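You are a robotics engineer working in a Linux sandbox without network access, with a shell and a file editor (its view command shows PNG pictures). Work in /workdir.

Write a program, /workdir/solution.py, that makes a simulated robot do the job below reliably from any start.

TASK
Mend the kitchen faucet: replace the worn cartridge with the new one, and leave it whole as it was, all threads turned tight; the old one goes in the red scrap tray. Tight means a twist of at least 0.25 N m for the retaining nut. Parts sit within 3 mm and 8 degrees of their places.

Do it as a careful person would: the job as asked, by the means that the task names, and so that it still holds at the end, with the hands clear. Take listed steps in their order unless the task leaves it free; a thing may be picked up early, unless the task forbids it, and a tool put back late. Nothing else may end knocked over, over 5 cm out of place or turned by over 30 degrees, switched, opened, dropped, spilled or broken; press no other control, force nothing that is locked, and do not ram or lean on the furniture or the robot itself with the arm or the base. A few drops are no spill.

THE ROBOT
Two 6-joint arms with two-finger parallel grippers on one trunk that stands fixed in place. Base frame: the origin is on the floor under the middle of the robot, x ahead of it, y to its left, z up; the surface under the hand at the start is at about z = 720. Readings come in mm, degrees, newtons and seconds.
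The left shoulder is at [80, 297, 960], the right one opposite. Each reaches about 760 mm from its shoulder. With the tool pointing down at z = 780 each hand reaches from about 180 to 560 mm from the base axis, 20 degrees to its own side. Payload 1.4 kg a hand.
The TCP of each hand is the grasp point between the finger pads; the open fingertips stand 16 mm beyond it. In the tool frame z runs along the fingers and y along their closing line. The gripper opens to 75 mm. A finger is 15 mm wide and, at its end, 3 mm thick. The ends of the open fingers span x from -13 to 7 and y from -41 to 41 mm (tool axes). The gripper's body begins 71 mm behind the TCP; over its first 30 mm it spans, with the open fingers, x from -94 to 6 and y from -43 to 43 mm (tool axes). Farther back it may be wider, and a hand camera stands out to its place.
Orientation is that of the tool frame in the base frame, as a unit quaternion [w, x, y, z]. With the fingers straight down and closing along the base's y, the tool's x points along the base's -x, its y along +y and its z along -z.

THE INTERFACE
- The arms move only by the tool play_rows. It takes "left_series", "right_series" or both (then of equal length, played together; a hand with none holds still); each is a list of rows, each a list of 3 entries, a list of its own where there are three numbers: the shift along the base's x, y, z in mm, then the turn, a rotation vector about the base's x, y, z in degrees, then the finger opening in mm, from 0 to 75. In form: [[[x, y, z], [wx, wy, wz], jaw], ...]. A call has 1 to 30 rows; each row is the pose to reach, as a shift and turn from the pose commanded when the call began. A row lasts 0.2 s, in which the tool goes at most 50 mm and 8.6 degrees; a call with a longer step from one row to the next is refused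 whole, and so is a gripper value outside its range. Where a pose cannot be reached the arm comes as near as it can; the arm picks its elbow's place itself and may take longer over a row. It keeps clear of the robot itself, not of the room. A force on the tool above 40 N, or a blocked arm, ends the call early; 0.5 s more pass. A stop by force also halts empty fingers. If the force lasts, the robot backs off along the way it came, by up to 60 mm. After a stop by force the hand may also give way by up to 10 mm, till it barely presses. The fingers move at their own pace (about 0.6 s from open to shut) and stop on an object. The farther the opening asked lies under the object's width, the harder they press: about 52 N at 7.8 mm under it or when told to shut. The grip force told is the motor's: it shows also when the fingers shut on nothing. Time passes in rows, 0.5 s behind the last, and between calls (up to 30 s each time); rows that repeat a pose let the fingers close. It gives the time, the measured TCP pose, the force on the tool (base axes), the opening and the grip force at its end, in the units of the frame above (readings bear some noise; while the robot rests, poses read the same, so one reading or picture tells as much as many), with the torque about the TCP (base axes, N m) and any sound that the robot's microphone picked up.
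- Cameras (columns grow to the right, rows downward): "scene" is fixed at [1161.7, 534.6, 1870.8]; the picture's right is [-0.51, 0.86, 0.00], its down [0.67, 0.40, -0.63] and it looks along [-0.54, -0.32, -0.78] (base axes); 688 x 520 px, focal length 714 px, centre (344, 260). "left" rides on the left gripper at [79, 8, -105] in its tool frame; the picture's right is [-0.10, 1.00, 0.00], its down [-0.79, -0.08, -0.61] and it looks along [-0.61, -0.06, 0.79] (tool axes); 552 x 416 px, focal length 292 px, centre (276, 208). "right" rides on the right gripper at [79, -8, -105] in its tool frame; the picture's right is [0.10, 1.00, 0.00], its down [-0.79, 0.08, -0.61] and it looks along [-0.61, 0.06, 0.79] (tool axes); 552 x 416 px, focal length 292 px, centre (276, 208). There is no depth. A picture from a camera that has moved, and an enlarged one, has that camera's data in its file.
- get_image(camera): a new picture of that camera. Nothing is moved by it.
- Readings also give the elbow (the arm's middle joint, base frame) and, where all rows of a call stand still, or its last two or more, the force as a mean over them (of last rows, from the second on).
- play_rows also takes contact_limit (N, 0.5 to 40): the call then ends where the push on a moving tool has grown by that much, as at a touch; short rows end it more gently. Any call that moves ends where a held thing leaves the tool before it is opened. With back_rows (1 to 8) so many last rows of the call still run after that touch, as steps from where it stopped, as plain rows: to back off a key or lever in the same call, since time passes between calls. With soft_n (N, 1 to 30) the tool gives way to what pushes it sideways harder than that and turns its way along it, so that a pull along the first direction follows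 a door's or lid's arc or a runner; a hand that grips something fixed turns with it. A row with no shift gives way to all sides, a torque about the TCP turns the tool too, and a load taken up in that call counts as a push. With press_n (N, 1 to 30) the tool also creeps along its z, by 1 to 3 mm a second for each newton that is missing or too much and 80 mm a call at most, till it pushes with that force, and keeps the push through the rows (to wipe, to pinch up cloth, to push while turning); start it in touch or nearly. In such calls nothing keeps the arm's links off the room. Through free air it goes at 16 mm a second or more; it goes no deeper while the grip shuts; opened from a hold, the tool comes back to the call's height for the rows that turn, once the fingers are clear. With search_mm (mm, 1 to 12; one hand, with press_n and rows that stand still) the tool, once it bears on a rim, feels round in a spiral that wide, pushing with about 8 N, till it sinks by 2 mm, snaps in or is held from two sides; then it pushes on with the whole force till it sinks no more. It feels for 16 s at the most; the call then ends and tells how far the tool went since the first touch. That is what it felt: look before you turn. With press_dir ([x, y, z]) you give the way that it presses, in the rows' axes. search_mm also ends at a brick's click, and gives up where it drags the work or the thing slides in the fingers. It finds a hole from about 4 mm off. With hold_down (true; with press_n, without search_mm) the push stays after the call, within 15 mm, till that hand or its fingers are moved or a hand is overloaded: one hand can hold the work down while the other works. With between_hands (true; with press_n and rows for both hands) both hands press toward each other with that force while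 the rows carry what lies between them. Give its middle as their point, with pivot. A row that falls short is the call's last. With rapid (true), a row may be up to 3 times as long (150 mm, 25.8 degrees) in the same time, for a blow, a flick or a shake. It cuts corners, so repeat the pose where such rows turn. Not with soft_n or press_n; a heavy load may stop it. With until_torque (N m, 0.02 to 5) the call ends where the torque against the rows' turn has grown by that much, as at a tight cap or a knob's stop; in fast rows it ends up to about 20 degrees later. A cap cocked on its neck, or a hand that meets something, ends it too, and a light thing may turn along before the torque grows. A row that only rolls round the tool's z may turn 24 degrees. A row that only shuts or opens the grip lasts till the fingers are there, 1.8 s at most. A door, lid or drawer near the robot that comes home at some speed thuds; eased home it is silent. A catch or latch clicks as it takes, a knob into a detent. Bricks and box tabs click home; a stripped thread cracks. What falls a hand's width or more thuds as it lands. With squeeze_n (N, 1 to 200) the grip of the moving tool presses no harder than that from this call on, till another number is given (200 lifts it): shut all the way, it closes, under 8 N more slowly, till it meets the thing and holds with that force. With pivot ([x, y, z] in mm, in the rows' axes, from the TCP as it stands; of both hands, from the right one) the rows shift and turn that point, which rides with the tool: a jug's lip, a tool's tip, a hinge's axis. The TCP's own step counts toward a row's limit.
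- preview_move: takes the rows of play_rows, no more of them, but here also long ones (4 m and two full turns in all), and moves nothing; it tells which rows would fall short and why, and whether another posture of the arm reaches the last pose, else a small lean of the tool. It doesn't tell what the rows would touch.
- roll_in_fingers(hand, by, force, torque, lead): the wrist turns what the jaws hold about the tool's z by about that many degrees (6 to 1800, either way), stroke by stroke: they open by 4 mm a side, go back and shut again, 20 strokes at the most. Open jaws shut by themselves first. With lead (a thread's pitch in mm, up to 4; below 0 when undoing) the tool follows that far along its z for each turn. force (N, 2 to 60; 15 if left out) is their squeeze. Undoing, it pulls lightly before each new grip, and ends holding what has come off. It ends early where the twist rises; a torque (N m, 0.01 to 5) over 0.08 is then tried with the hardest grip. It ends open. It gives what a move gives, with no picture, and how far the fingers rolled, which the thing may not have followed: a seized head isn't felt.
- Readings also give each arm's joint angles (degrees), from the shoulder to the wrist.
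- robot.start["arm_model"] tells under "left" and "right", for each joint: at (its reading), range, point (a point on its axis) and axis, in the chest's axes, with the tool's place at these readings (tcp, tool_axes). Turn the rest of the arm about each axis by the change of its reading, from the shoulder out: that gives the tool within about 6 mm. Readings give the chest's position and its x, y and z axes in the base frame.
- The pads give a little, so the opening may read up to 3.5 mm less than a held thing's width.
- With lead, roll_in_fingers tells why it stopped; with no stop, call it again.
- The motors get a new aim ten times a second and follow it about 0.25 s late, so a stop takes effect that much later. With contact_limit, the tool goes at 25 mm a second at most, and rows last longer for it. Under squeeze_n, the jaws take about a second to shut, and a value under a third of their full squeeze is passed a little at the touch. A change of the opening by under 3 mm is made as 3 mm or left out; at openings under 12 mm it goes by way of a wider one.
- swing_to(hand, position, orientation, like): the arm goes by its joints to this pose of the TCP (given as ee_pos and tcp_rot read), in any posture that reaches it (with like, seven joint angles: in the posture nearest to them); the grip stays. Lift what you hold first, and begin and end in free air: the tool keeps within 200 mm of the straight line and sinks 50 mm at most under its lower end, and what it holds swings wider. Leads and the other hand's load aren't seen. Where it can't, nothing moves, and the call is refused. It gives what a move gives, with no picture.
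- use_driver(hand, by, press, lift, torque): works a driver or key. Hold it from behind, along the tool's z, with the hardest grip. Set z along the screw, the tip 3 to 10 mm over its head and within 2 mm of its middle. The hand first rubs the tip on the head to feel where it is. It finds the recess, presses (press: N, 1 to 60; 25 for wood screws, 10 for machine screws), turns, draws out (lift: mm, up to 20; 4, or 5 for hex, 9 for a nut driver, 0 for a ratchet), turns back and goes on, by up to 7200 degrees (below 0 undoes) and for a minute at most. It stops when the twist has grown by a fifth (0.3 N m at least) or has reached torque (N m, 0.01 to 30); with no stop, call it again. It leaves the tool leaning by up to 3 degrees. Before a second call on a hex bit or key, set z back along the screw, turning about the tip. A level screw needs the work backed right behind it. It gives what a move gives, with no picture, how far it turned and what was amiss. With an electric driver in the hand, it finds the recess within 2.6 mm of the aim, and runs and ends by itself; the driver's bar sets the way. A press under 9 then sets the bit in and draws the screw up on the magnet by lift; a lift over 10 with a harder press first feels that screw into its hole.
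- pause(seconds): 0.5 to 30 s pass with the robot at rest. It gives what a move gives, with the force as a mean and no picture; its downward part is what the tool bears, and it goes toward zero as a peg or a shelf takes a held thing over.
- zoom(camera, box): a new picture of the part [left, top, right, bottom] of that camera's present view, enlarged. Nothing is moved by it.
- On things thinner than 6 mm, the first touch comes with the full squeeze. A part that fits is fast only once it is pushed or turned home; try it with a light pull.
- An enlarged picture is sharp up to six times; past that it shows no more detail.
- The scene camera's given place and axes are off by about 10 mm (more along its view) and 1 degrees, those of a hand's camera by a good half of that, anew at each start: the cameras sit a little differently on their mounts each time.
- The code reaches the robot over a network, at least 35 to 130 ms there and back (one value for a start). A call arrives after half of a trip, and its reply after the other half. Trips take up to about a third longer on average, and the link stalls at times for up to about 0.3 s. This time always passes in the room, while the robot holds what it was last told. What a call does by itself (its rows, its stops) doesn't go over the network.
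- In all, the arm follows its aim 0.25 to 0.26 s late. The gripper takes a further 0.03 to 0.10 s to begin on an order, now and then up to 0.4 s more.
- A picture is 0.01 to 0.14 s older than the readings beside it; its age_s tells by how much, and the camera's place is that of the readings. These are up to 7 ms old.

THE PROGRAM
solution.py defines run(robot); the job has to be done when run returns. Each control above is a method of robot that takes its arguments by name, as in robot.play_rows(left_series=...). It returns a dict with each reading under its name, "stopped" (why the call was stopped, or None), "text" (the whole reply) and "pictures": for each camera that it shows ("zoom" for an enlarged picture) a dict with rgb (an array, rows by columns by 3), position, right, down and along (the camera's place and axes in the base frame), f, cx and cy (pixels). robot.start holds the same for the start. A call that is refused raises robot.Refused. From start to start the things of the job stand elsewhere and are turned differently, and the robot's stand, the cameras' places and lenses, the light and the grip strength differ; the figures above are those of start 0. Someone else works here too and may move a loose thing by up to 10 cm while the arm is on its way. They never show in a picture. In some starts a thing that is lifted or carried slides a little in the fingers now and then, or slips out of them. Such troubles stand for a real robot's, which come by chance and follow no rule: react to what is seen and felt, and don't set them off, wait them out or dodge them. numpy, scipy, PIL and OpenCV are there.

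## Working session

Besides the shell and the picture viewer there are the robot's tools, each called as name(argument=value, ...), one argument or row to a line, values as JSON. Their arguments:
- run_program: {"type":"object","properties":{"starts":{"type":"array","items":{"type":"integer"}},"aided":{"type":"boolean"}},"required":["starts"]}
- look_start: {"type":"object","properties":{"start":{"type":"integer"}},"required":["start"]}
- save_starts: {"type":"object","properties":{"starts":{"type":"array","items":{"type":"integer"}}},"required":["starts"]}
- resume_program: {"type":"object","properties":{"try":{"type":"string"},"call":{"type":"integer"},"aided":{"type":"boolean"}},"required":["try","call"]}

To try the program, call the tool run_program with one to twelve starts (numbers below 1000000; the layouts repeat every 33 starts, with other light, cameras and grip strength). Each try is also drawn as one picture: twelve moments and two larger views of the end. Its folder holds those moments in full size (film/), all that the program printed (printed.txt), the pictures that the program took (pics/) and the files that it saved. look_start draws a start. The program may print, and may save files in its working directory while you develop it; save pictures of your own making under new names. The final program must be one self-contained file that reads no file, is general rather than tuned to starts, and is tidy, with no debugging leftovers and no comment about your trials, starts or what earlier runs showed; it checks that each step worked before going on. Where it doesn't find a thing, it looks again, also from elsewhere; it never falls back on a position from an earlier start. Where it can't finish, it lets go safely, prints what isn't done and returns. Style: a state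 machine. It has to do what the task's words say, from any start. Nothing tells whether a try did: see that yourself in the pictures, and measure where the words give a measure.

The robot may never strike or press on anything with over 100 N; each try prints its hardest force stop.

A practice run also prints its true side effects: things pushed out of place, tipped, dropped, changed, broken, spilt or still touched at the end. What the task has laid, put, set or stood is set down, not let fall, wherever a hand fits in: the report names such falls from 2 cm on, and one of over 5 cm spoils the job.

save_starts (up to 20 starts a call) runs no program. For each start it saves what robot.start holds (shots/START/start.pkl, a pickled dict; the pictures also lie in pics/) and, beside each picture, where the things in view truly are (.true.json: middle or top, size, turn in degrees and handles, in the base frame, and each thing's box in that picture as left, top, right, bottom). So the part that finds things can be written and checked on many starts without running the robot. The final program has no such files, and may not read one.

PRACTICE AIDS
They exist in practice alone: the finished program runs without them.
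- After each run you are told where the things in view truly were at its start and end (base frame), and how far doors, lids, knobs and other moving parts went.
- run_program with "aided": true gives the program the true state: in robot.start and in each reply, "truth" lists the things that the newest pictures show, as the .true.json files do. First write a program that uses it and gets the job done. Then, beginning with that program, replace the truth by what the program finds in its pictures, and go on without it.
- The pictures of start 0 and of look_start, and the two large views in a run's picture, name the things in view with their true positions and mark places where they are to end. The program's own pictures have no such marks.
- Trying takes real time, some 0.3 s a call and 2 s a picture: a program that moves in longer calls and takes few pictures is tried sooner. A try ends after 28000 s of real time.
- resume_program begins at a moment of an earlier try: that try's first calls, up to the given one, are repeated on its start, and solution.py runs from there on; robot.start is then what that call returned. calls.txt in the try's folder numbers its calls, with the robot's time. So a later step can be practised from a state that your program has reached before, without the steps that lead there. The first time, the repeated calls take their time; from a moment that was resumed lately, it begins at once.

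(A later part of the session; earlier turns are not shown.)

```bash
cd /workdir; cat src/g_scene.py
```

```text
# ---------------------------------------------------------------- keeping track of things

Fit = namedtuple("Fit", "score frame")
score_of = attrgetter("score")


class Scene:
    """Knows where everything is, from the hand's pictures."""

    LOOKOUTS = np.array([[-100, 120, 0], [110, 120, 0], [120, -130, 0], [-110, -140, 0]], float)
    YAWS = (0, -20, 20, -40), (-60, 50, -40, 30)
    LEAST_SCORES = 0.55, 0.48
    GRID = level_grid([0, 0, 0], 320, 4)

    def __init__(self, arm):
        self.arm, self.model = arm, arm.model
        self.parts = [make_lever(), make_dome(), make_ring("limit ring", is_red, 18.8, 106), make_nut(),
                      make_ring("nylon ring", is_pale, 19.47, 94), make_cartridge("worn cartridge", is_olive),
                      make_cartridge("new cartridge", is_blue), make_tray()]
        self.lever, self.dome, _, self.nut, _, self.worn, self.new, self.tray = self.parts
        self.new.lost = self.tray.lost = True
        self.held, self.grasp = None, np.eye(4)
        self.bare, self.table = np.zeros((2, *self.GRID.shape[:2]), bool)
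        self.leaflet = np.zeros((0, 4))

    def others(self, *left_out):
        return [part for part in self.parts if not part.lost and part not in left_out]

    def solids(self, *left_out):
        """What may hide things, as shapes with their poses."""
        return [(BODY, np.eye(4))] + [(part.shape, part.frame) for part in self.others(*left_out, self.tray)]

    def obstacles(self, part, column=True, slack=0):
        """Spheres round all but the part. With slack, the leaflet counts as lower: it is light and may be brushed."""
        balls = [other.balls_at(other.frame) for other in self.others(part) if column or not other.on_faucet]
        return np.concatenate([FIXTURE, COLUMN if column else COLUMN[:0], self.leaflet - [0, 0, 11 * slack, 0], *balls])

    def in_tray(self, points, margin=0):
        return (abs(apply(inv(self.tray.frame), points)[..., :2]) < TRAY + margin).all(-1) & (not self.tray.lost)

    @property
    def held_frame(self):
        return self.arm.tool @ inv(self.grasp)

    # ---- handling

    def travel(self, goal):
        """Takes the hand, and what it holds, over everything to the goal."""
        balls = hand_balls(self.arm.gap if self.held else self.arm.opening)
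        if self.held:
            balls = np.r_[balls, np.pad(apply(inv(self.grasp), self.held.shape.points), ((0, 0), (0, 1)))]
        ends = np.array([self.arm.tool, goal])
        balls = placed(ends, balls)
        lowest = (balls[..., 2] - balls[..., 3] - ends[:, None, 2, 3]).min()
        top = STEM_TOP + 14 * self.lever.on_faucet
        if self.held:
            top = max(SPOUT_TOP + 6, *(part.highest for part in self.others(self.held)))
        self.arm.travel(goal, top + 14 - lowest)

    def grip(self, part, width):
        """Shuts the fingers on a part, and tells by their gap whether they have it."""
        self.grasp = inv(part.frame) @ self.arm.tool
        self.arm.grip(0)
        if -4.5 < self.arm.gap - width < 2.5:
            self.held, self.arm.holding = part, True
            self.arm.least_gap = 8 if "cartridge" in part.name else max(width - 7, width / 3)
        return self.held is part

    def let_go(self):
        self.held.frame, self.held = self.held_frame, None
        self.arm.holding = False
        self.arm.play([shifted(self.arm.command, UP * (tool_reading(self.arm.reply) - self.arm.command)[2, 3])])
        self.arm.grip(opening_for(self.arm.gap + 1))

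    def back_off(self):
        """Takes the open hand back from whatever lies between its fingers."""
        if self.arm.tool[2, 3] < 160:
            with suppress(Trouble):
                self.arm.move(stand_off(self.arm.aim), step=15)

    def check_free(self, frame):
        """Looks whether the table is still bare where the held part is to stand."""
        view = self.arm.look()
        balls = self.held.balls_at(frame)
        under = (norm(self.GRID[..., None, :2] - balls[:, :2], axis=-1) < balls[:, 3] + 6).any(-1)
        hiding = np.r_[self.held.balls_at(self.held_frame) + [0, 0, 0, 14], self.obstacles(self.held) + [0, 0, 0, 4]]
        plain = view.shows(self.GRID) & ~behind(view, self.GRID, hiding) & (unit(view.eye - self.GRID)[..., 2] > 0.45)
        around = plain & self.bare & ndimage.binary_dilation(under, iterations=12)
        taken = under & plain & ~bare_table(view, self.GRID, around, 2)
        if taken.sum() > 12:
            self.bare &= ~taken
            raise Trouble(f"something is in the place meant for the {self.held.name}")

    # ---- the faucet

    def find_faucet(self):
        """Looks for the board's holes, and moves the origin there. Returns the sighting."""
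        for x, y, yaw, pitch in ((400, 140, -10, 4), (400, 140, -50, 10), (350, 0, -30, 10), (380, 300, 0, 10),
                                 (450, 140, -10, 25), (300, 140, -20, -5)):
            self.arm.travel(hand_pose([x - self.model.fitted[0], y - self.model.fitted[1], 250], yaw, pitch), 250)
            view = self.arm.look()
            holes, pixels = find_board_holes(view, view.on_plane(view.centre - [0, 70], BOARD_TOP), 200)
            if len(holes) >= 2:
                self.model.fitted[:2] += (view.on_plane(pixels, BOARD_TOP) - holes).mean(0)[:2]
                self.model.guess[:2] = self.model.fitted[:2]
                return view, holes, pixels
        raise Trouble("the faucet is nowhere to be seen")

    def calibrate(self):
        """Looks at the faucet from many sides, to learn where hand and camera truly are."""
        self.model.fitted = self.model.guess.copy()
        sightings = [self.find_faucet()]
        self.model.fit(sightings)
        views = [sightings[0][0]]
        for _ in range(7):
            poses = self.model.viewpoints(50 * UP, (240, 280, 330), range(-100, 101, 20), range(-15, 40, 10))
            apart = self.model.solve(poses)[0][:, None] - [view.joints for view in views]
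            self.travel(poses[norm(apart * [1.5, 1, 1, 1.5, 1, 0.6], axis=2).min(1).argmax()])
            tips = apply(self.arm.tool, [[0, -40, 5], [0, 40, 5]])
            views.append(self.arm.look(np.r_[BOARD_HOLES, [120 * UP], tips], 12 + 25 / len(sightings)))
            holes, pixels = find_board_holes(views[-1], np.zeros(3), 45)
            if len(holes) >= 2:
                sightings.append((views[-1], holes, pixels))
                self.model.fit(sightings)
        tips = find_fingertips(views, self.model)
        self.model.fit(sightings, tips)
        marks, sightings = np.r_[BOARD_HOLES, [100 * UP]], []
        for view in views[1:]:
            frame, score = self.faucet_in(view, 5)
            if score > 0.5:
                sightings.append((view, marks, view.pixels(apply(frame, marks))))
        if len(sightings) < 4 or not tips:
            raise Trouble("the faucet could not be measured")
        self.model.fit(sightings, tips)

    def faucet_in(self, view, reach, unsure=None):
        """Where the faucet, with the parts that are surely on it, stands in a view."""
        self.model.local = np.eye(4)
        view.place(self.model)
        if self.held:
            self.held.frame = view.tool @ inv(self.grasp)
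        loose = [part for part in self.others(self.tray)
                 if part in (self.held, self.lever, unsure) or not part.on_faucet]
        faucet = Group(self.solids(*loose))
        hiding = [(part.shape, part.frame) for part in loose]
        frame = search(view, faucet, [np.eye(4)], reach, 1, hiding)
        return track(view, faucet, frame, [reach / 2] * 3 + [reach / 10] * 3, hiding)

    # ---- measuring parts

    def look_at(self, part):
        """An enlarged picture of a part. Near the faucet, all places are set right by it."""
        frame = self.held_frame if part is self.held else part.frame
        points = apply(frame, part.shape.points[::5])
        if norm(frame[:2, 3]) > 15:
            return self.arm.look(points, 22)
        for _ in range(2):
            view = self.arm.look(np.r_[points, BOARD_HOLES[2:], 28 * along(np.arange(0, 360, 45)) + 70 * UP], 8)
            faucet, score = self.faucet_in(view, 4, part)
            if score > 0.35:
                self.model.local = inv(faucet)
                view.place(self.model)
                break
            self.arm.rest()
        return view

    def match(self, view, part, guesses, reach, rise, spread, axes=np.eye(3)):
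        """The pose near one of the guesses that suits the picture best, and its score.

        A picture tells little of depth, so a part in its close fit is moved along the line of sight to the axis.
        """
        others = self.solids(part)
        frame = search(view, part.shape, guesses, reach, rise, others)
        frame, score = track(view, part.shape, frame, spread, others, axes)
        usual = part.frame if part is self.held else guesses[0]
        shown, expected = (len(visible_edges(view, part.shape, at, others)[0]) for at in (frame, usual))
        if norm(frame[:2, 3]) < 4 and frame[2, 3] < part.entry - 2:
            ray = unit(frame[:3, 3] - view.eye)
            frame = shifted(frame, -ray * (ray[:2] @ frame[:2, 3]) / (ray[:2] @ ray[:2] + 0.1))
        return Fit(score * min(1.0, 1.5 * shown / max(expected, 90)), frame)

    def key_sign(self, view, frame):
        """Above 0 if the picture shows the new cartridge's key where its pose puts it; 0 if that is hidden."""
        points = apply(frame, KEY)
        sights = apply(inv(frame), points[:, None] + unit(view.eye - points)[:, None] * np.arange(1, 70, 1.5)[:, None])
        radii, heights = norm(sights[..., :2], axis=-1), sights[..., 2]
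        walls = np.interp(heights, [34, 35, 55, 56, 80, 81], [17.9, 12.5, 12.5, 8, 8, 0])
        seen = view.shows(points) & (radii >= walls).all(1)
        if seen.sum() < 3:
            return 0.0
        ray = unit(points.mean(0) - view.eye)
        side = unit(np.cross(ray, UP))
        outward = along(np.arange(0, 360, 10))[:, :2] @ [side, np.cross(side, ray)]
        around = points[(points @ outward.T).argmax(0)] + 3 * outward
        key, around = (np.log(view.colours(at, view.smooth) + 12) for at in (points[seen], around))
        contrast = np.percentile(norm(key[:, None] - around, axis=2), 10, axis=1) * (key[:, 0] > key[:, 2] - 0.45)
        return min(np.median(contrast) - 0.33, 0.5) * min(1.0, 2 * seen.mean())

    def cartridge_turn(self, view, part, fit):
        """Sets a cartridge's turn about its axis by its square stem, and by all that was seen of its key."""
        steep = unit(view.eye - apply(fit.frame, 80 * UP))[2] > 0.35
        if steep or abs(fit.frame[2, 2]) < 0.5:
            guesses = [fit.frame @ upright([0, 0, 0], twist) for twist in sorted(range(-45, 45, 3), key=abs)]
            again = self.match(view, part, guesses, 0.7, 1, [1, 1, 1, 0.7, 0.7, 2], fit.frame[:3, :3])
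            fit = again if again.score > fit.score + 0.01 else fit
        if part is not self.new or part.on_faucet:
            return fit
        frames = [fit.frame @ upright([0, 0, 0], yaw) for yaw in range(0, 360, 90)]
        votes = part.key_votes + [self.key_sign(view, frame) for frame in frames]
        part.key_votes = np.roll(votes, -votes.argmax())
        return Fit(fit.score, frames[votes.argmax()])

    def see_held(self):
        """Measures how the held part lies in the fingers. Returns whether it could be made out."""
        part = self.held
        view = self.look_at(part)
        part.frame = frame = view.tool @ inv(self.grasp)
        axes = turn([0, 0, hand_angles(view.tool)[0]])
        spread = np.array([1.5, 0.7, 1.5, 0.7, 2.5, 2.5 if part.period else 0.01])
        best = self.match(view, part, [frame], 2.5, 1, spread, axes)
        pivot = view.tool @ pose(PAD)
        for swings, enough in ((range(-28, 29, 4), 0.6), ([*range(-88, -30, 5), *range(33, 90, 5)], 0.5)):
            for slide in (0, 11, 22) if best.score < enough else ():
                guesses = [pivot @ pose(rotation=turn([0, swing, 0])) @ inv(pivot) @ shifted(frame, -slide * UP)
                           for swing in sorted(swings, key=abs)]
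                guess = self.match(view, part, guesses, 9, 1, spread * [3, 3, 3, 3, 3, 1], axes).frame
                slid = self.match(view, part, [guess], 1, 1, spread, axes)
                best = slid if slid.score > max(best.score + 0.05, 1 - enough) else best
        if best.score < 0.4:
            return False
        turned_over = "ring" in part.name and best.frame[:3, 2] @ view.tool[:3, :3] @ EASY_UP < 0
        part.frame = part.turned(best.frame, 180 * turned_over * best.frame[:3, 0])
        self.grasp = inv(part.frame) @ view.tool
        if tilt_of(inv(frame) @ part.frame) > 12:
            raise Trouble(f"the {part.name} has swung round in the fingers")
        return True

    def see(self, part, least=0.5):
        """Measures the pose of a part that lies about where it was last seen. Returns whether it is there."""
        view = self.look_at(part)
        directed = part.period or abs(part.frame[2, 2]) < 0.97
        standing_cartridge = "cartridge" in part.name and not part.fallen
        twists = sorted(range(-12, 13, 3), key=abs) if directed and not standing_cartridge else [0]
        guesses = [part.turned(part.frame, twist * UP) for twist in twists]
        twist = 2 if directed else 0.01
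        if part.on_faucet:
            rises = np.r_[0, -2, 2, 4.5, part.seat[2, 3] - part.frame[2, 3], part.entry - part.frame[2, 3]]
            guesses = [shifted(guess, UP * rise) for guess in guesses for rise in rises]
            best = self.match(view, part, guesses, 2.5, 0, [0.7, 0.7, 1.5, 2, 2, twist])
        else:
            spread = [2, 2, 1.5, 0.7, 0.7, twist]
            fits = [self.match(view, part, shifted(guesses, rise * UP), 12, 0.15, spread) for rise in (0, -4, 4)]
            best = max(fits, key=lambda fit: fit.score + 0.08 * (fit is fits[0]))
        if best.score > least - 0.1 and "cartridge" in part.name:
            best = self.cartridge_turn(view, part, best)
        if best.score > least:
            part.frame = best.frame
        return best.score > least

    # ---- searching

    def overlook(self, target, yaws=YAWS[0]):
        """A whole picture of the table round the target, or of as near a place as can be looked at."""
        self.model.local = np.eye(4)
        for share in (1, 0.8, 0.6, 0.3, 0):
            nearer = target * [share, share, 1]
            poses = self.model.viewpoints(nearer, (330, 300, 380, 440), yaws, (0, 10, -10, 20, 30, 40))
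            if len(poses):
                self.travel(poses[0])
                return self.arm.look()
        raise Trouble("the table cannot be looked at")

    def survey(self):
        """Maps the bare table and the leaflet, and finds the tray and the new cartridge."""
        views = [self.overlook(target) for target in self.LOOKOUTS]
        near = abs(norm(self.GRID, axis=2) - 152) < 68
        self.bare = np.any([bare_table(view, self.GRID, near) for view in views], 0)
        self.table = outline_filled(self.bare)
        self.map_leaflet(views)
        for part in (self.tray, self.new):
            patches = [patch for view in views for patch in self.patches(view, part, by_colour=True)]
            if patches:
                part.frame = pose(max(patches, key=lambda patch: patch[0])[1])
            part.lost = True
            self.find(part, by_colour=True)

    def map_leaflet(self, views):
        """The leaflet stands like a tent on the right: behind a straight edge, where neither table nor tray shows."""
        red = np.any([is_red(view.colours(self.GRID)) & view.shows(self.GRID) for view in views], 0)
        low = ndimage.binary_opening(self.bare, np.ones((7, 7)))
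        low |= ndimage.binary_dilation(ndimage.binary_opening(red, np.ones((5, 5))), iterations=5)
        tall = ndimage.grey_opening(~low, 13)
        edges = (y - self.GRID @ along(angle) for angle in range(74, 107, 2) for y in range(-330, -140, 4))
        inward = max(edges, key=lambda inward: np.sign(inward[tall & (abs(inward) < 16)]).sum())
        depth = np.minimum(4 * ndimage.distance_transform_edt(tall), inward + 2)[::3, ::3]
        heights = np.minimum(2.75 * depth[depth > 0], 265) - 15
        self.leaflet = np.c_[self.GRID[::3, ::3][depth > 0, :2], heights, np.full(len(heights), 6)]

    def patches(self, view, part, by_colour):
        """Sizes and places of what has the part's colour, or else does not belong where it lies."""
        colours = view.colours(self.GRID)
        odd = part.colour(colours)
        if not by_colour:
            sights = [self.GRID + (view.eye - self.GRID) * height / view.eye[2] for height in (0, BOARD_TOP, 35)]
            board = np.any([(abs(sight[..., :2]) < BOARD + 6).all(-1) for sight in sights[:2]], 0)
            tray = np.any([self.in_tray(sight, 6) for sight in sights], 0) & (part is not self.tray)
            odd = np.where(board, odd | ~is_wood(colours) & (abs(sights[1][..., :2]) < BOARD - 6).all(-1),
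                           np.where(tray, ~is_red(colours) & self.in_tray(sights[2], -8),
                                    ndimage.binary_closing(self.bare, iterations=6)
                                    & (odd | self.bare & ~bare_table(view, self.GRID, self.bare, 2))))
            known = [other.balls_at(other.frame) + [0, 0, 5, 9] for other in self.others(part, self.tray)]
            column = [[0, 0, height, 32] for height in range(20, 81, 12)]
            odd &= ~behind(view, self.GRID, np.concatenate([SPOUT + [0, 0, 0, 5], column, *known]))
            odd &= norm(sights[1][..., :2], axis=-1) > 42
        odd = ndimage.binary_closing(odd & view.shows(self.GRID), iterations=2)
        labels, count = ndimage.label(ndimage.binary_opening(odd, np.ones((2, 2))))
        cells = [labels == label for label in range(1, count + 1)]
        return [(cell.sum(), view.on_plane(view.pixels(self.GRID[cell].mean(0)), 15))
                for cell in cells if cell.sum() > 10 and self.table[cell].mean() > 0.3]

    def identify(self, part, place):
        """The pose, of all in which the part could lie at a place, that suits an enlarged picture best."""
        view = self.arm.look(place, norm(part.shape.points - part.middle, axis=1).max() + 30)
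        levels = [0] + [BOARD_TOP] * (abs(place[:2]) < BOARD + 15).all().item()
        levels += [TRAY_FLOOR] * (part is not self.tray and self.in_tray(place).item())
        fits = []
        for (up, _), level in product(part.rests, levels):
            rest = shifted(part.resting(up), level * UP)
            middle = apply(rest, part.middle)
            at = view.on_plane(view.pixels(place), middle[2])
            period = 360 if abs(up[2]) < 0.999 else 90 if "cartridge" in part.name else part.period
            yaws = heading(part.frame[:3, 0]) + np.arange(0, max(period, 1), 6)
            guesses = [upright(at, yaw) @ shifted(rest, -middle) for yaw in yaws]
            spread = [3, 3, 1.5, 1, 1, 3 if period else 0.01]
            fit = self.match(view, part, guesses, 28, 0, spread)
            fit = self.match(view, part, [part.turned(fit.frame, twist * UP) for twist in (0, -3, 3)], 3, 0.15, spread)
            if fit.score < 0.7 and part is not self.tray:
                guesses = [part.turned(fit.frame, lean * along(angle))
                           for lean, angle in product((7, 14, 22), range(0, 360, 30))]
                leaning = self.match(view, part, guesses, 7, 0.5, np.add(spread, [0, 0, 3, 4, 4, 0]))
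                fit = max(fit, Fit(leaning.score - 0.06, leaning.frame), key=score_of)
            fits.append(Fit(fit.score * self.likeness(view, part, fit.frame), fit.frame))
        return max(fits, key=score_of)

    def likeness(self, view, part, frame):
        """From 0 to 1, whether a shape that suits the picture may be the part: by its colour and where it lies."""
        points, across = visible_edges(view, part.shape, frame, self.solids(part))
        middle = apply(frame, part.middle)
        possible = (part in (self.tray, self.new) or (abs(middle[:2]) < BOARD + 10).all() or self.in_tray(middle, 10)
                    or norm(self.GRID[self.bare] - middle * [1, 1, 0], axis=1).min() < 30)
        taken = any(norm(apply(other.frame, other.middle) - middle) < 12
                    for other in self.others(part, self.tray) if not other.on_faucet)
        if taken or not possible or len(points) < 20:
            return 0.0
        coloured = [part.colour(view.colours(points + side * across, view.smooth)) for side in (-1.5, 1.5)]
        return min(1.0, 0.5 + 2 * np.any(coloured, 0).mean())

    def find(self, part, by_colour=False):
        """Looks for a part: from where the hand is, from above its last place, and then all round."""
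        if not part.lost and self.see(part):
            return
        last = part.frame[:3, 3] * [1, 1, 0]
        targets = [last, *sorted(self.LOOKOUTS, key=lambda target: norm(target - last))]
        for yaws, least in zip(self.YAWS, self.LEAST_SCORES):
            tried = []
            for target in targets:
                view = self.overlook(target, yaws)
                if target is last and not part.lost and self.see(part, least):
                    return
                self.bare |= self.table & bare_table(view, self.GRID, self.bare)
                patches = sorted(self.patches(view, part, by_colour),
                                 key=lambda patch: (norm(patch[1] - last) + 80) / np.sqrt(min(patch[0], 150)))
                for _, place in patches[:3]:
                    if all(norm(place - other) > 25 for other in tried):
                        tried.append(place)
                        if self.spotted(part, place, yaws, least if norm(place - last) > 40 else self.LEAST_SCORES[1]):
                            return
                if target is last and part.entry and not by_colour and self.on_the_faucet(part, yaws, least + 0.07):
                    return
        raise Missing(f"the {part.name} is nowhere to be seen")

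    def spotted(self, part, place, yaws, least):
        """Takes a close look at a place. Returns whether the part lies there."""
        view = self.overlook(place, yaws)
        places = [patch[1] for patch in self.patches(view, part, part is self.tray) if norm(patch[1] - place) < 35]
        fit = self.identify(part, min(places, key=lambda near: norm(near - place), default=place))
        if fit.score > least:
            part.frame, part.lost, part.key_votes = fit.frame, False, np.zeros(4)
        return fit.score > least and self.see(part, least - 0.08)

    def on_the_faucet(self, part, yaws, least):
        """Takes a close look at the faucet. Returns whether the part is on it."""
        before = part.frame, part.lost
        part.frame, part.lost = upright(part.seat[:3, 3], 90 if part.keyed else heading(part.frame[:3, 0])), False
        self.overlook(80 * UP, yaws)
        if self.see(part, least):
            return True
        part.frame, part.lost = before
        return False
```

```bash
cd /workdir; cat src/h_plan.py src/f_parts.py
```

```text
# ---------------------------------------------------------------- choosing grasps and places

class Planner:
    """Chooses among hand poses by their effort: a sum of what makes each one awkward."""

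    USUAL, REGRASP = 5.0, 14.0
    STEEPEST_FOR_MOUNTING = 34.0

    def __init__(self, scene):
        self.scene, self.model = scene, scene.model
        self.tried = []

    def effort(self, tools, part, on_faucet, opening=None, slack=0):
        """The effort of each tool pose; infinite where it is out of reach or too near to something."""
        shape, tools = tools.shape[:-2], tools.reshape(-1, 4, 4)
        hand = hand_balls(opening or opening_for(part.width))
        balls = placed(tools, hand)
        heights = balls[..., 2] - balls[..., 3]
        swept = np.concatenate([balls, placed(stand_off(tools), hand)], 1)
        room = np.min([heights[:, -5:].min(1) - 4, (swept[..., 0] - swept[..., 3]).min(1) - self.model.front,
                       clearance(swept, self.scene.obstacles(part, not on_faucet, slack)) + slack], 0)
        possible = (room > 1) & (heights.min(1) > -1) & (tools[:, 2, 2] < -0.25)
        ease = np.full(len(tools), -np.inf)
        if possible.any():
            lifted = shifted(tools[possible], 65 * UP) if on_faucet else stand_off(tools[possible])
            ease[possible] = np.minimum(self.model.ease(tools[possible]), self.model.ease(lifted) + 4)
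        yaw, pitch, roll = hand_angles(tools).T
        aside = wrapped(yaw - heading((tools[:, :3, 3] - self.model.shoulder).T))
        effort = ((np.maximum(25 - ease, 0) / 6) ** 2 + (np.maximum(18 - room, 0) / 4) ** 2
                  + (aside / 45) ** 2 + ((pitch - 14) / 12) ** 2 + (roll / 20) ** 2
                  + on_faucet * 2 * np.maximum(pitch - self.STEEPEST_FOR_MOUNTING, 0))
        return np.where(ease > 4 - slack, effort, np.inf).reshape(shape)

    def repetition(self, tools):
        """An extra effort for poses like those from which the part has been tried for before."""
        return sum(8 * np.exp(-(((tools - tool)[..., :3, :] / [0.5, 0.5, 0.5, 40]) ** 2).sum((-2, -1)))
                   for tool in self.tried)

    @staticmethod
    def twisting(part, goal):
        """The extra effort of bringing a part to its goal with another heading. Round ones go back as they were."""
        if goal is not part.seat:
            return 0.0
        return np.inf if part.keyed else 0.0 if part.period else 5.0

    def grasp(self, part, goal=None):
        """The best way to take a part: the tool's pose in the part's frame, the width gripped and the opening.

        The pose where the part is to go is kept in mind. In a tight spot the fingers open less.
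        """
        for play, slack in ((20, 0), (10, 2), (10, 4), (10, 7)):
            if part.fallen:
                grasps, widths, effort = self.righting_grasps(part, play, slack)
            else:
                grasps, widths = part.grasps, part.widths
                tools = part.frame @ grasps
                effort = self.effort(tools, part, part.on_faucet, opening_for(part.width, play), slack)
                effort += self.repetition(tools)
                if goal is not None:
                    later = self.effort(goal @ grasps, part, goal is part.seat)
                    later = np.minimum(later, later.min(0) + self.twisting(part, goal))
                    effort += np.minimum(later, later.min() + self.REGRASP)
            if np.isfinite(effort.min()):
                best = np.unravel_index(effort.argmin(), effort.shape)
                self.tried.append(part.frame @ grasps[best])
                return grasps[best], widths[best], opening_for(widths[best], play)
        raise Trouble(f"the hand cannot get at the {part.name}")

    def fallen_grasps(self, part, frame, play=20, slack=0):
        """Grasps on a fallen part, their widths and efforts, and the least efforts of putting it down again."""
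        floor, found = max(part.lowest(frame), 0), []
        for point, line, width in part.handles:
            line = frame[:3, :3] @ line
            if abs(line[2]) > 0.72:
                continue
            square = hand_pose(apply(frame, point), heading(line) - 90, 0, np.degrees(np.arcsin(line[2])))
            tools = np.array([square @ pose(rotation=turn([0, -pitch, 0])) @ pose(-PAD) for pitch in range(-40, 61, 5)])
            tools[:, 2, 3] = np.maximum(tools[:, 2, 3], floor + 3 - tools[:, 2, :3] @ FINGERTIP)
            effort = self.effort(tools, part, False, opening_for(width, play), slack) + 40 * line[2] ** 2
            if norm(point - part.balls[0, :3]) > part.balls[0, 3] + 10:
                effort[clearance(placed(tools, hand_balls(width)), part.balls_at(frame)[:1]) < 0] = np.inf
            grasps = inv(frame) @ tools
            found.append((grasps, np.full(len(tools), width), effort + self.repetition(tools),
                          self.landings(part, grasps, width)[0].min(0)))
        return map(np.concatenate, zip(*found))

    def righting_grasps(self, part, play, slack):
        """Grasps on a fallen part, their widths, and the efforts of taking it so and putting it down better."""
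        grasps, widths, taking, landing = self.fallen_grasps(part, part.frame, play, slack)
        effort, weighed = np.full(len(grasps), np.inf), set()
        for i in np.argsort(taking + landing):
            if taking[i] + landing[i] + 2 * self.USUAL < effort.min() and landing[i].round(1) not in weighed:
                weighed.add(landing[i].round(1))
                effort[i] = taking[i] + self.parking(part, grasps[i], widths[i], look_ahead=False)[0]
        return grasps, widths, effort

    def landings(self, part, grasps, width):
        """The ways in which each grasp can bring the part to the table, as near to upright as may be.

        Returns their efforts, the part's direction that is then up, and the one that is up when it has settled.
        """
        easy = grasps[:, :3, :3] @ EASY_UP
        balls = placed(grasps, hand_balls(width + 4) + np.outer([0] * 16 + [6] * 5, [0, 0, 0, 1]))
        options, urgency = [], 90 + 40 * len(self.tried)
        for rest, leeway in part.rests:
            rests = unit(easy * [1, 1, 0] + 1e-6) if abs(rest[0]) > 0.9 else rest + 0 * easy
            toward = unit(np.cross(np.cross(rests, easy), rests) + 1e-9)
            for off in range(0, leeway + 1, 4):
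                ups = np.cos(np.radians(off)) * rests + np.sin(np.radians(off)) * toward
                heights = (balls[..., :3] @ ups[..., None])[..., 0] - balls[..., 3]
                possible = ((heights.min(1) > (ups @ part.shape.points.T).min(1) - 0.5)
                            & ((grasps[:, :3, 2] * ups).sum(1) < -0.32))
                strain = np.degrees(np.arccos(np.clip((ups * easy).sum(1), -1, 1)))
                effort = urgency * (1 - rest[2]) + off + 10 * (off / max(leeway, 1)) ** 2 + (strain / 14) ** 2
                options.append((np.where(possible, effort, np.inf), ups, rests))
        return [np.array(column) for column in zip(*options)]

    def parking(self, part, grasp, width, look_ahead=True):
        """The least effort of putting a held part on the bare table, and its pose there.

        If it cannot be set upright at once, it is laid where the next grasp will be good.
        """
        best = np.inf, None
        landings, ups, rests = (column[:, 0] for column in self.landings(part, grasp[None], width))
        for i in np.argsort(landings):
            if landings[i] + 2 * self.USUAL >= best[0]:
                break
            frames, effort = self.places(part, grasp, width, ups[i])
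            if look_ahead and rests[i, 2] < 0.9:
                fall = np.cross(rests[i], ups[i])
                settling = pose(rotation=turn(np.degrees(np.arcsin(norm(fall))) * unit(fall + 1e-9)))
                for yaw, row in enumerate(effort):
                    order = np.argsort(row)
                    row[order[3:]] = np.inf
                    for spot in order[:3][np.isfinite(row[order[:3]])]:
                        frame = frames[yaw, spot] @ settling
                        _, _, taking, landing = self.fallen_grasps(part, shifted(frame, -part.lowest(frame) * UP))
                        row[spot] += min((taking + landing).min(), 500) / 2
            if landings[i] + effort.min(initial=np.inf) < best[0]:
                best = landings[i] + effort.min(), frames.reshape(-1, 4, 4)[effort.argmin()]
        return best

    def places(self, part, grasp, width, up):
        """Poses on the bare table, by heading and spot, for a held part with this side up; and their efforts."""
        scene, rest = self.scene, part.resting(up)
        free = 4 * ndimage.distance_transform_edt(scene.bare)
        spots = scene.GRID[::4, ::4][free[::4, ::4] > part.balls[0, 3] + 12]
        yaws = np.arange(-180, 180, 20)
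        frames = np.repeat([upright([0, 0, 0], 90 + yaw) @ rest for yaw in yaws], len(spots), 0)
        frames[:, :3, 3] += np.tile(spots, (len(yaws), 1))
        balls = placed(frames, part.balls)
        cells = np.clip(np.round((balls[..., :2] - scene.GRID[0, 0, :2]) / 4).astype(int), 0, len(free) - 1)
        margin = (free[cells[..., 0], cells[..., 1]] - balls[..., 3]).min(1)
        room = clearance(balls * [1, 1, 0, 1], scene.obstacles(part) * [1, 1, 0, 1] + [0, 0, 1, 0])
        steady = up @ part.rests[0][0] > 0.99
        wanted = 30 if steady else 55
        effort = (np.maximum(wanted - margin, 0) / 7) ** 2 + (np.maximum(wanted - room, 0) / 6) ** 2
        if steady:
            effort += np.minimum(room, 120) / 60 + part.keyed * np.minimum(np.repeat(yaws, len(spots)) / 25, 9) ** 2
        possible = (margin > 12) & (room > 12)
        effort[possible] += self.effort(frames[possible] @ grasp, part, False, opening_for(width))
        effort[~possible] = np.inf
        return frames.reshape(len(yaws), -1, 4, 4), effort.reshape(len(yaws), -1)

    def turned(self, goal):
        """The goal of the held part, turned to suit the hand; None if it is better taken anew."""
        part = self.scene.held
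        frames = np.array([goal @ upright([0, 0, 0], yaw) for yaw in range(0, 360, 10)])
        effort = self.effort(frames @ self.scene.grasp, part, goal is part.seat)
        effort[1:] += self.twisting(part, goal)
        least = self.effort(goal @ part.grasps, part, goal is part.seat).min()
        return frames[effort.argmin()] if effort.min() < least + self.REGRASP + 6 else None

    def sweep(self, nut):
        """Poses on the nut, from flat to flat and counter-clockwise, that make up the best stroke."""
        bearing = heading(-self.model.shoulder)
        first = 30 * round((bearing - 90 - heading(nut.frame[:3, 0])) / 30) + heading(nut.frame[:3, 0])
        place = nut.seat[:3, 3] + 3 * UP
        tools = np.array([upright(place, first + yaw) @ nut.grasps[0] for yaw in range(0, 181, 30)])
        effort = self.effort(tools, nut, True)
        strokes = [(effort[start:start + steps + 1, pitch].max() + 20 / steps, start, steps, pitch)
                   for steps in (1, 2, 3, 4) for start in range(7 - steps) for pitch in range(tools.shape[1])]
        least, start, steps, pitch = min(strokes)
        if not np.isfinite(least):
            raise Trouble("the hand cannot turn the nut")
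        return tools[start:start + steps + 1, pitch]


# ---------------------------------------------------------------- the faucet and its parts

SPOUT = np.array([[*reach * along(-169.0)[:2], np.interp(reach, [28, 63, 140, 165, 175], [43, 47, 83, 76, 58]), 12]
                  for reach in np.arange(34.0, 176.0, 10.0)])
BODY = Shape(tubes=[(0, 27.9, 24, 74), (18, 20.8, 74, 88)],
             circles=[(3.73, *hole) for hole in BOARD_HOLES]
             + [(38.1, 0, 0, 19), (27.7, 0, 0, 73.9), (20.7, 0, 0, 74), (20.8, 0, 0, 88), (18, 0, 0, 88)],
             blocks=[bar(-69.5, 69.5, 59.5, 0, 17.9)], balls=SPOUT)
BOARD, TRAY = np.array([70.0, 60.0]), np.array([65.0, 50.0])
FIXTURE = np.r_[SPOUT, [[x, y, 3, 15] for x in np.linspace(-58, 58, 7) for y in np.linspace(-48, 48, 6)]]
COLUMN = np.array([[0, 0, 46, 29], [0, 0, 66, 22]])
SPOUT_TOP, NECK_TOP, STEM_TOP = 95.0, 115.0, 140.0
TRAY_FLOOR = 4.0
SIDEWAYS = np.array([1.0, 0.0, 0.0])
KEY = np.array(list(product((18, 19, 20), (-2.5, 0, 2.5), (23, 26, 29, 32, 33.5))))


class Part:
    """A thing to be handled, and what is known of it now.

    balls: (x, y, z, radius) of spheres that cover it.
    width, tips: its width between the fingers, and the fingertips' height over its underside.
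    far_holds: further (pitch, tips, width) for a hand that has to reach far out.
    sides: the headings, in its own frame, from which the hand can take it.
    seat, entry: the height of its underside when it is mounted, and when it meets its close fit.
    yaw: its heading when it is mounted.
    period: the least turn that leaves it looking the same; 0 for a round part.
    rests: the ways it can lie, the upright one first. Each is the direction in its own frame that
        then points up, and from how many degrees off it falls into that rest.
    handles: (point, closing line, width) for taking it when it has fallen over.
    """

    def __init__(self, name, shape, colour, balls, width=0, tips=0, far_holds=(), sides=range(0, 360, 10),
                 seat=0, entry=0, yaw=90, period=0, rests=((UP, 0),), handles=()):
        self.name, self.shape, self.colour, self.balls = name, shape, colour, np.array(balls, float)
        self.width, self.entry, self.period, self.handles = width, entry, period, handles
        self.rests = [(unit(np.array(up, float)), leeway) for up, leeway in rests]
        self.middle = (shape.points.min(0) + shape.points.max(0)) / 2
        self.clear = (entry if "cartridge" in name else STEM_TOP) + 13
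        self.seat = upright([0, 0, seat], yaw)
        self.frame, self.lost = self.seat, False
        self.key_votes = np.zeros(4)
        pitches, tips, widths = np.array([(pitch, tips, width) for pitch in range(0, 61, 4)] + list(far_holds)).T
        self.grasps = np.array([[hand_pose([0, 0, 0], yaw, pitch) for pitch in pitches] for yaw in sides])
        self.grasps[..., :2, 3] = -self.grasps[..., :2, :3] @ PAD
        self.grasps[..., 2, 3] = tips - self.grasps[..., 2, :3] @ FINGERTIP
        self.widths = np.tile(widths, (len(sides), 1))

    @property
    def keyed(self):
        return self.period == 360

    @property
    def on_faucet(self):
        return not self.lost and norm(self.frame[:2, 3]) < 15

    @property
    def fallen(self):
        return not self.on_faucet and self.frame[2, :3] @ self.rests[0][0] < 0.8

    @property
    def highest(self):
        return apply(self.frame, self.shape.points)[:, 2].max()

    @property
    def seated(self):
        """Whether it sits in its place, within the 3 mm and 8 degrees that are allowed."""
        change = inv(self.seat) @ self.frame
        twist = abs(turn_vector(change[:3, :3])[2]) if self.keyed else 0
        aside = norm((apply(change, self.middle) - self.middle)[:2])
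        return aside < 2.7 and -4 < change[2, 3] < 2.7 and tilt_of(change) < 6 and twist < 7

    def resting(self, up):
        """Its pose on the table at the origin, with the given direction of its own pointing up."""
        ahead = SIDEWAYS + 0.01 * UP
        ahead = unit(ahead - up * (ahead @ up))
        return pose(-UP * (self.shape.points @ up).min(), np.array([ahead, np.cross(up, ahead), up]))

    def lowest(self, frame):
        return apply(frame, self.shape.points)[:, 2].min()

    def turned(self, frame, vector):
        """A pose of the part, turned about the middle of its axis."""
        pivot = apply(frame, self.middle * UP)
        return pose(pivot, turn(vector)) @ shifted(frame, -pivot)

    def balls_at(self, frame):
        return np.c_[apply(frame, self.balls[:, :3]), self.balls[:, 3]]


def round_handles(height, width, step=10):
    return [(height * UP, along(angle), width) for angle in range(0, 360, step)]


def make_lever():
    shape = Shape(tubes=[(0, 17.95, 0, 22), (0, 15, 22, 26)],
                  circles=[(18, 0, 0, 0), (18, 0, 0, 21.8), (15.1, 0, 0, 26)],
                  blocks=[bar(16, 89.6, 6.8, 14.2, 21.1, rise=12.5), prism(4, 6.2, 0, 12)])
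    handles = [(np.array([x, 0, 15 + x / 6]), side * np.array(line), width) for x in (38, 62) for side in (-1, 1)
               for line, width in (([0, 1, 0], 13.6), ([-0.17, 0, 0.985], 7.4))]
    handles += [(11 * UP, along(angle), 36) for angle in (60, 90, 120, 240, 270, 300)]
    return Part("lever", shape, is_pale, [[0, 0, 8, 19]] + [[x, 0, 15 + x / 6, 8] for x in range(23, 90, 12)],
                width=36, tips=4, sides=range(145, 216, 5), seat=121.3, entry=STEM_TOP, yaw=91, period=360,
                rests=[([-0.333, 0, 1], 44), ([0.125, 1, 0], 32), ([0.125, -1, 0], 32), ([0.073, 0, -1], 20)],
                handles=handles)


def make_dome():
    shape = Shape(tubes=[(22, 28, 0, 40), (12.5, 24, 40, 45), (12.5, 26, 36, 42)],
                  circles=[(27.8, 0, 0, 0), (24.1, 0, 0, 45), (12.3, 0, 0, 45)])
    return Part("dome", shape, is_pale, [[0, 0, 17, 29]], width=56, tips=17, seat=74, entry=106,
                rests=[(UP, 28), (SIDEWAYS, 20), (-UP, 20)], handles=round_handles(21, 56))


def make_nut():
    shape = Shape(circles=[(13, 0, 0, 25), (21.3, 0, 0, 0.4)],
                  blocks=[prism(12, 24.27, 0.5, 22), prism(12, 24.27, 22, 24.95)])
    return Part("nut", shape, is_brass, [[0, 0, 1, 25]], width=49.4, tips=6, sides=range(0, 360, 30), seat=81,
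                entry=103, period=30, rests=[(UP, 36), (SIDEWAYS, 20), (-UP, 20)], handles=round_handles(12, 49.4, 30))


def make_ring(name, colour, radius, seat):
    shape = Shape(tubes=[(12.45, radius, 0, 9)],
                  circles=[(edge, 0, 0, height) for edge in (12.45, radius) for height in (0.4, 9)])
    return Part(name, shape, colour, [[0, 0, -8, radius]], width=2 * radius, tips=3, seat=seat, entry=NECK_TOP,
                rests=[(UP, 44), (SIDEWAYS, 0)], handles=round_handles(4.5, 2 * radius))


def make_cartridge(name, colour):
    shape = Shape(tubes=[(0, 17.47, 1, 34), (0, 11.95, 34, 55)],
                  circles=[(17.47, 0, 0, 2), (17.47, 0, 0, 34.3), (11.95, 0, 0, 34.3), (11.95, 0, 0, 55.3)],
                  blocks=[prism(4, 5.8, 55.3, 79.8), bar(17, 20.5, 3.5, 21.5, 34)])
    return Part(name, shape, colour, [[0, 0, 17, 21], [0, 0, 45, 13], [0, 0, 71, 9]], width=24, tips=38,
                far_holds=[(64, 45, 24), (70, 65, 14.2), (75, 73, 14.2)], seat=60, entry=88, period=360,
                rests=[(UP, 12), (-SIDEWAYS, 20)], handles=round_handles(46, 24) + round_handles(11, 35, 20))


def make_tray():
    rim = [[x, y, 25, 10] for x in np.linspace(-57, 57, 9) for y in np.linspace(-42, 42, 7)
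           if abs(x) == 57 or abs(y) == 42]
    return Part("scrap tray", Shape(blocks=[bar(-64.5, 64.5, 49.5, 0, 35)]), is_red, rim, period=180)


def opening_for(width, play=20):
    return min(width + play, WIDE_OPEN)


def stand_off(tools):
    """The poses from which the hand comes to the given ones: back along the fingers, and higher."""
    back = np.broadcast_to(np.eye(4), tools.shape).copy()
    back[..., :3, 3] = tools[..., 2, :3] * [25, 0, 25] - 32 * UP
    return tools @ back


def hand_balls(opening):
    """Spheres that cover the hand, in the tool's frame; the last five cover its body and camera."""
    finger = np.array([[3, 1.5, 14, 2], [-4, 2, 12, 4], [-2, 2, 2, 9], [-7, 4, -10, 12], [-14, 7, -26, 16],
                       [-16, 15, -46, 20], [-45, 15, -48, 20], [-75, 15, -58, 16]]) + [0, opening / 2, 0, 0]
    rest = [[-44, 0, -100, 48], [-44, 0, -166, 60], [-44, 0, -240, 48], [86, 6, -111, 22], [40, 4, -120, 16]]
    return np.r_[finger, finger * [1, -1, 1, 1], rest]


def clearance(balls, obstacles):
    """For each set of spheres, the room to the obstacles, which reach down to the table."""
    x, y, z, radius = np.moveaxis(balls, -1, 0).astype(np.float32)
    room = np.full(x.shape, np.inf, np.float32)
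    for at_x, at_y, at_z, size in obstacles.tolist():
        aside = np.maximum(np.sqrt((x - at_x) ** 2 + (y - at_y) ** 2) - size, 0)
        room = np.minimum(room, aside ** 2 + np.maximum(z - at_z - size, 0) ** 2)
    return (np.sqrt(room) - radius).min(-1)


def placed(frames, balls):
    """The spheres at each of several poses."""
    middles = balls[:, :3] @ frames[:, :3, :3].transpose(0, 2, 1) + frames[:, None, :3, 3]
    return np.concatenate([middles, np.broadcast_to(balls[:, 3:], middles.shape[:2] + (1,))], -1)


def behind(view, points, balls):
    """Which points the spheres hide from the camera."""
    rays, middles = unit(points - view.eye), balls[:, :3] - view.eye
    return ((middles ** 2).sum(1) - (rays @ middles.T) ** 2 < balls[:, 3] ** 2).any(-1)
```

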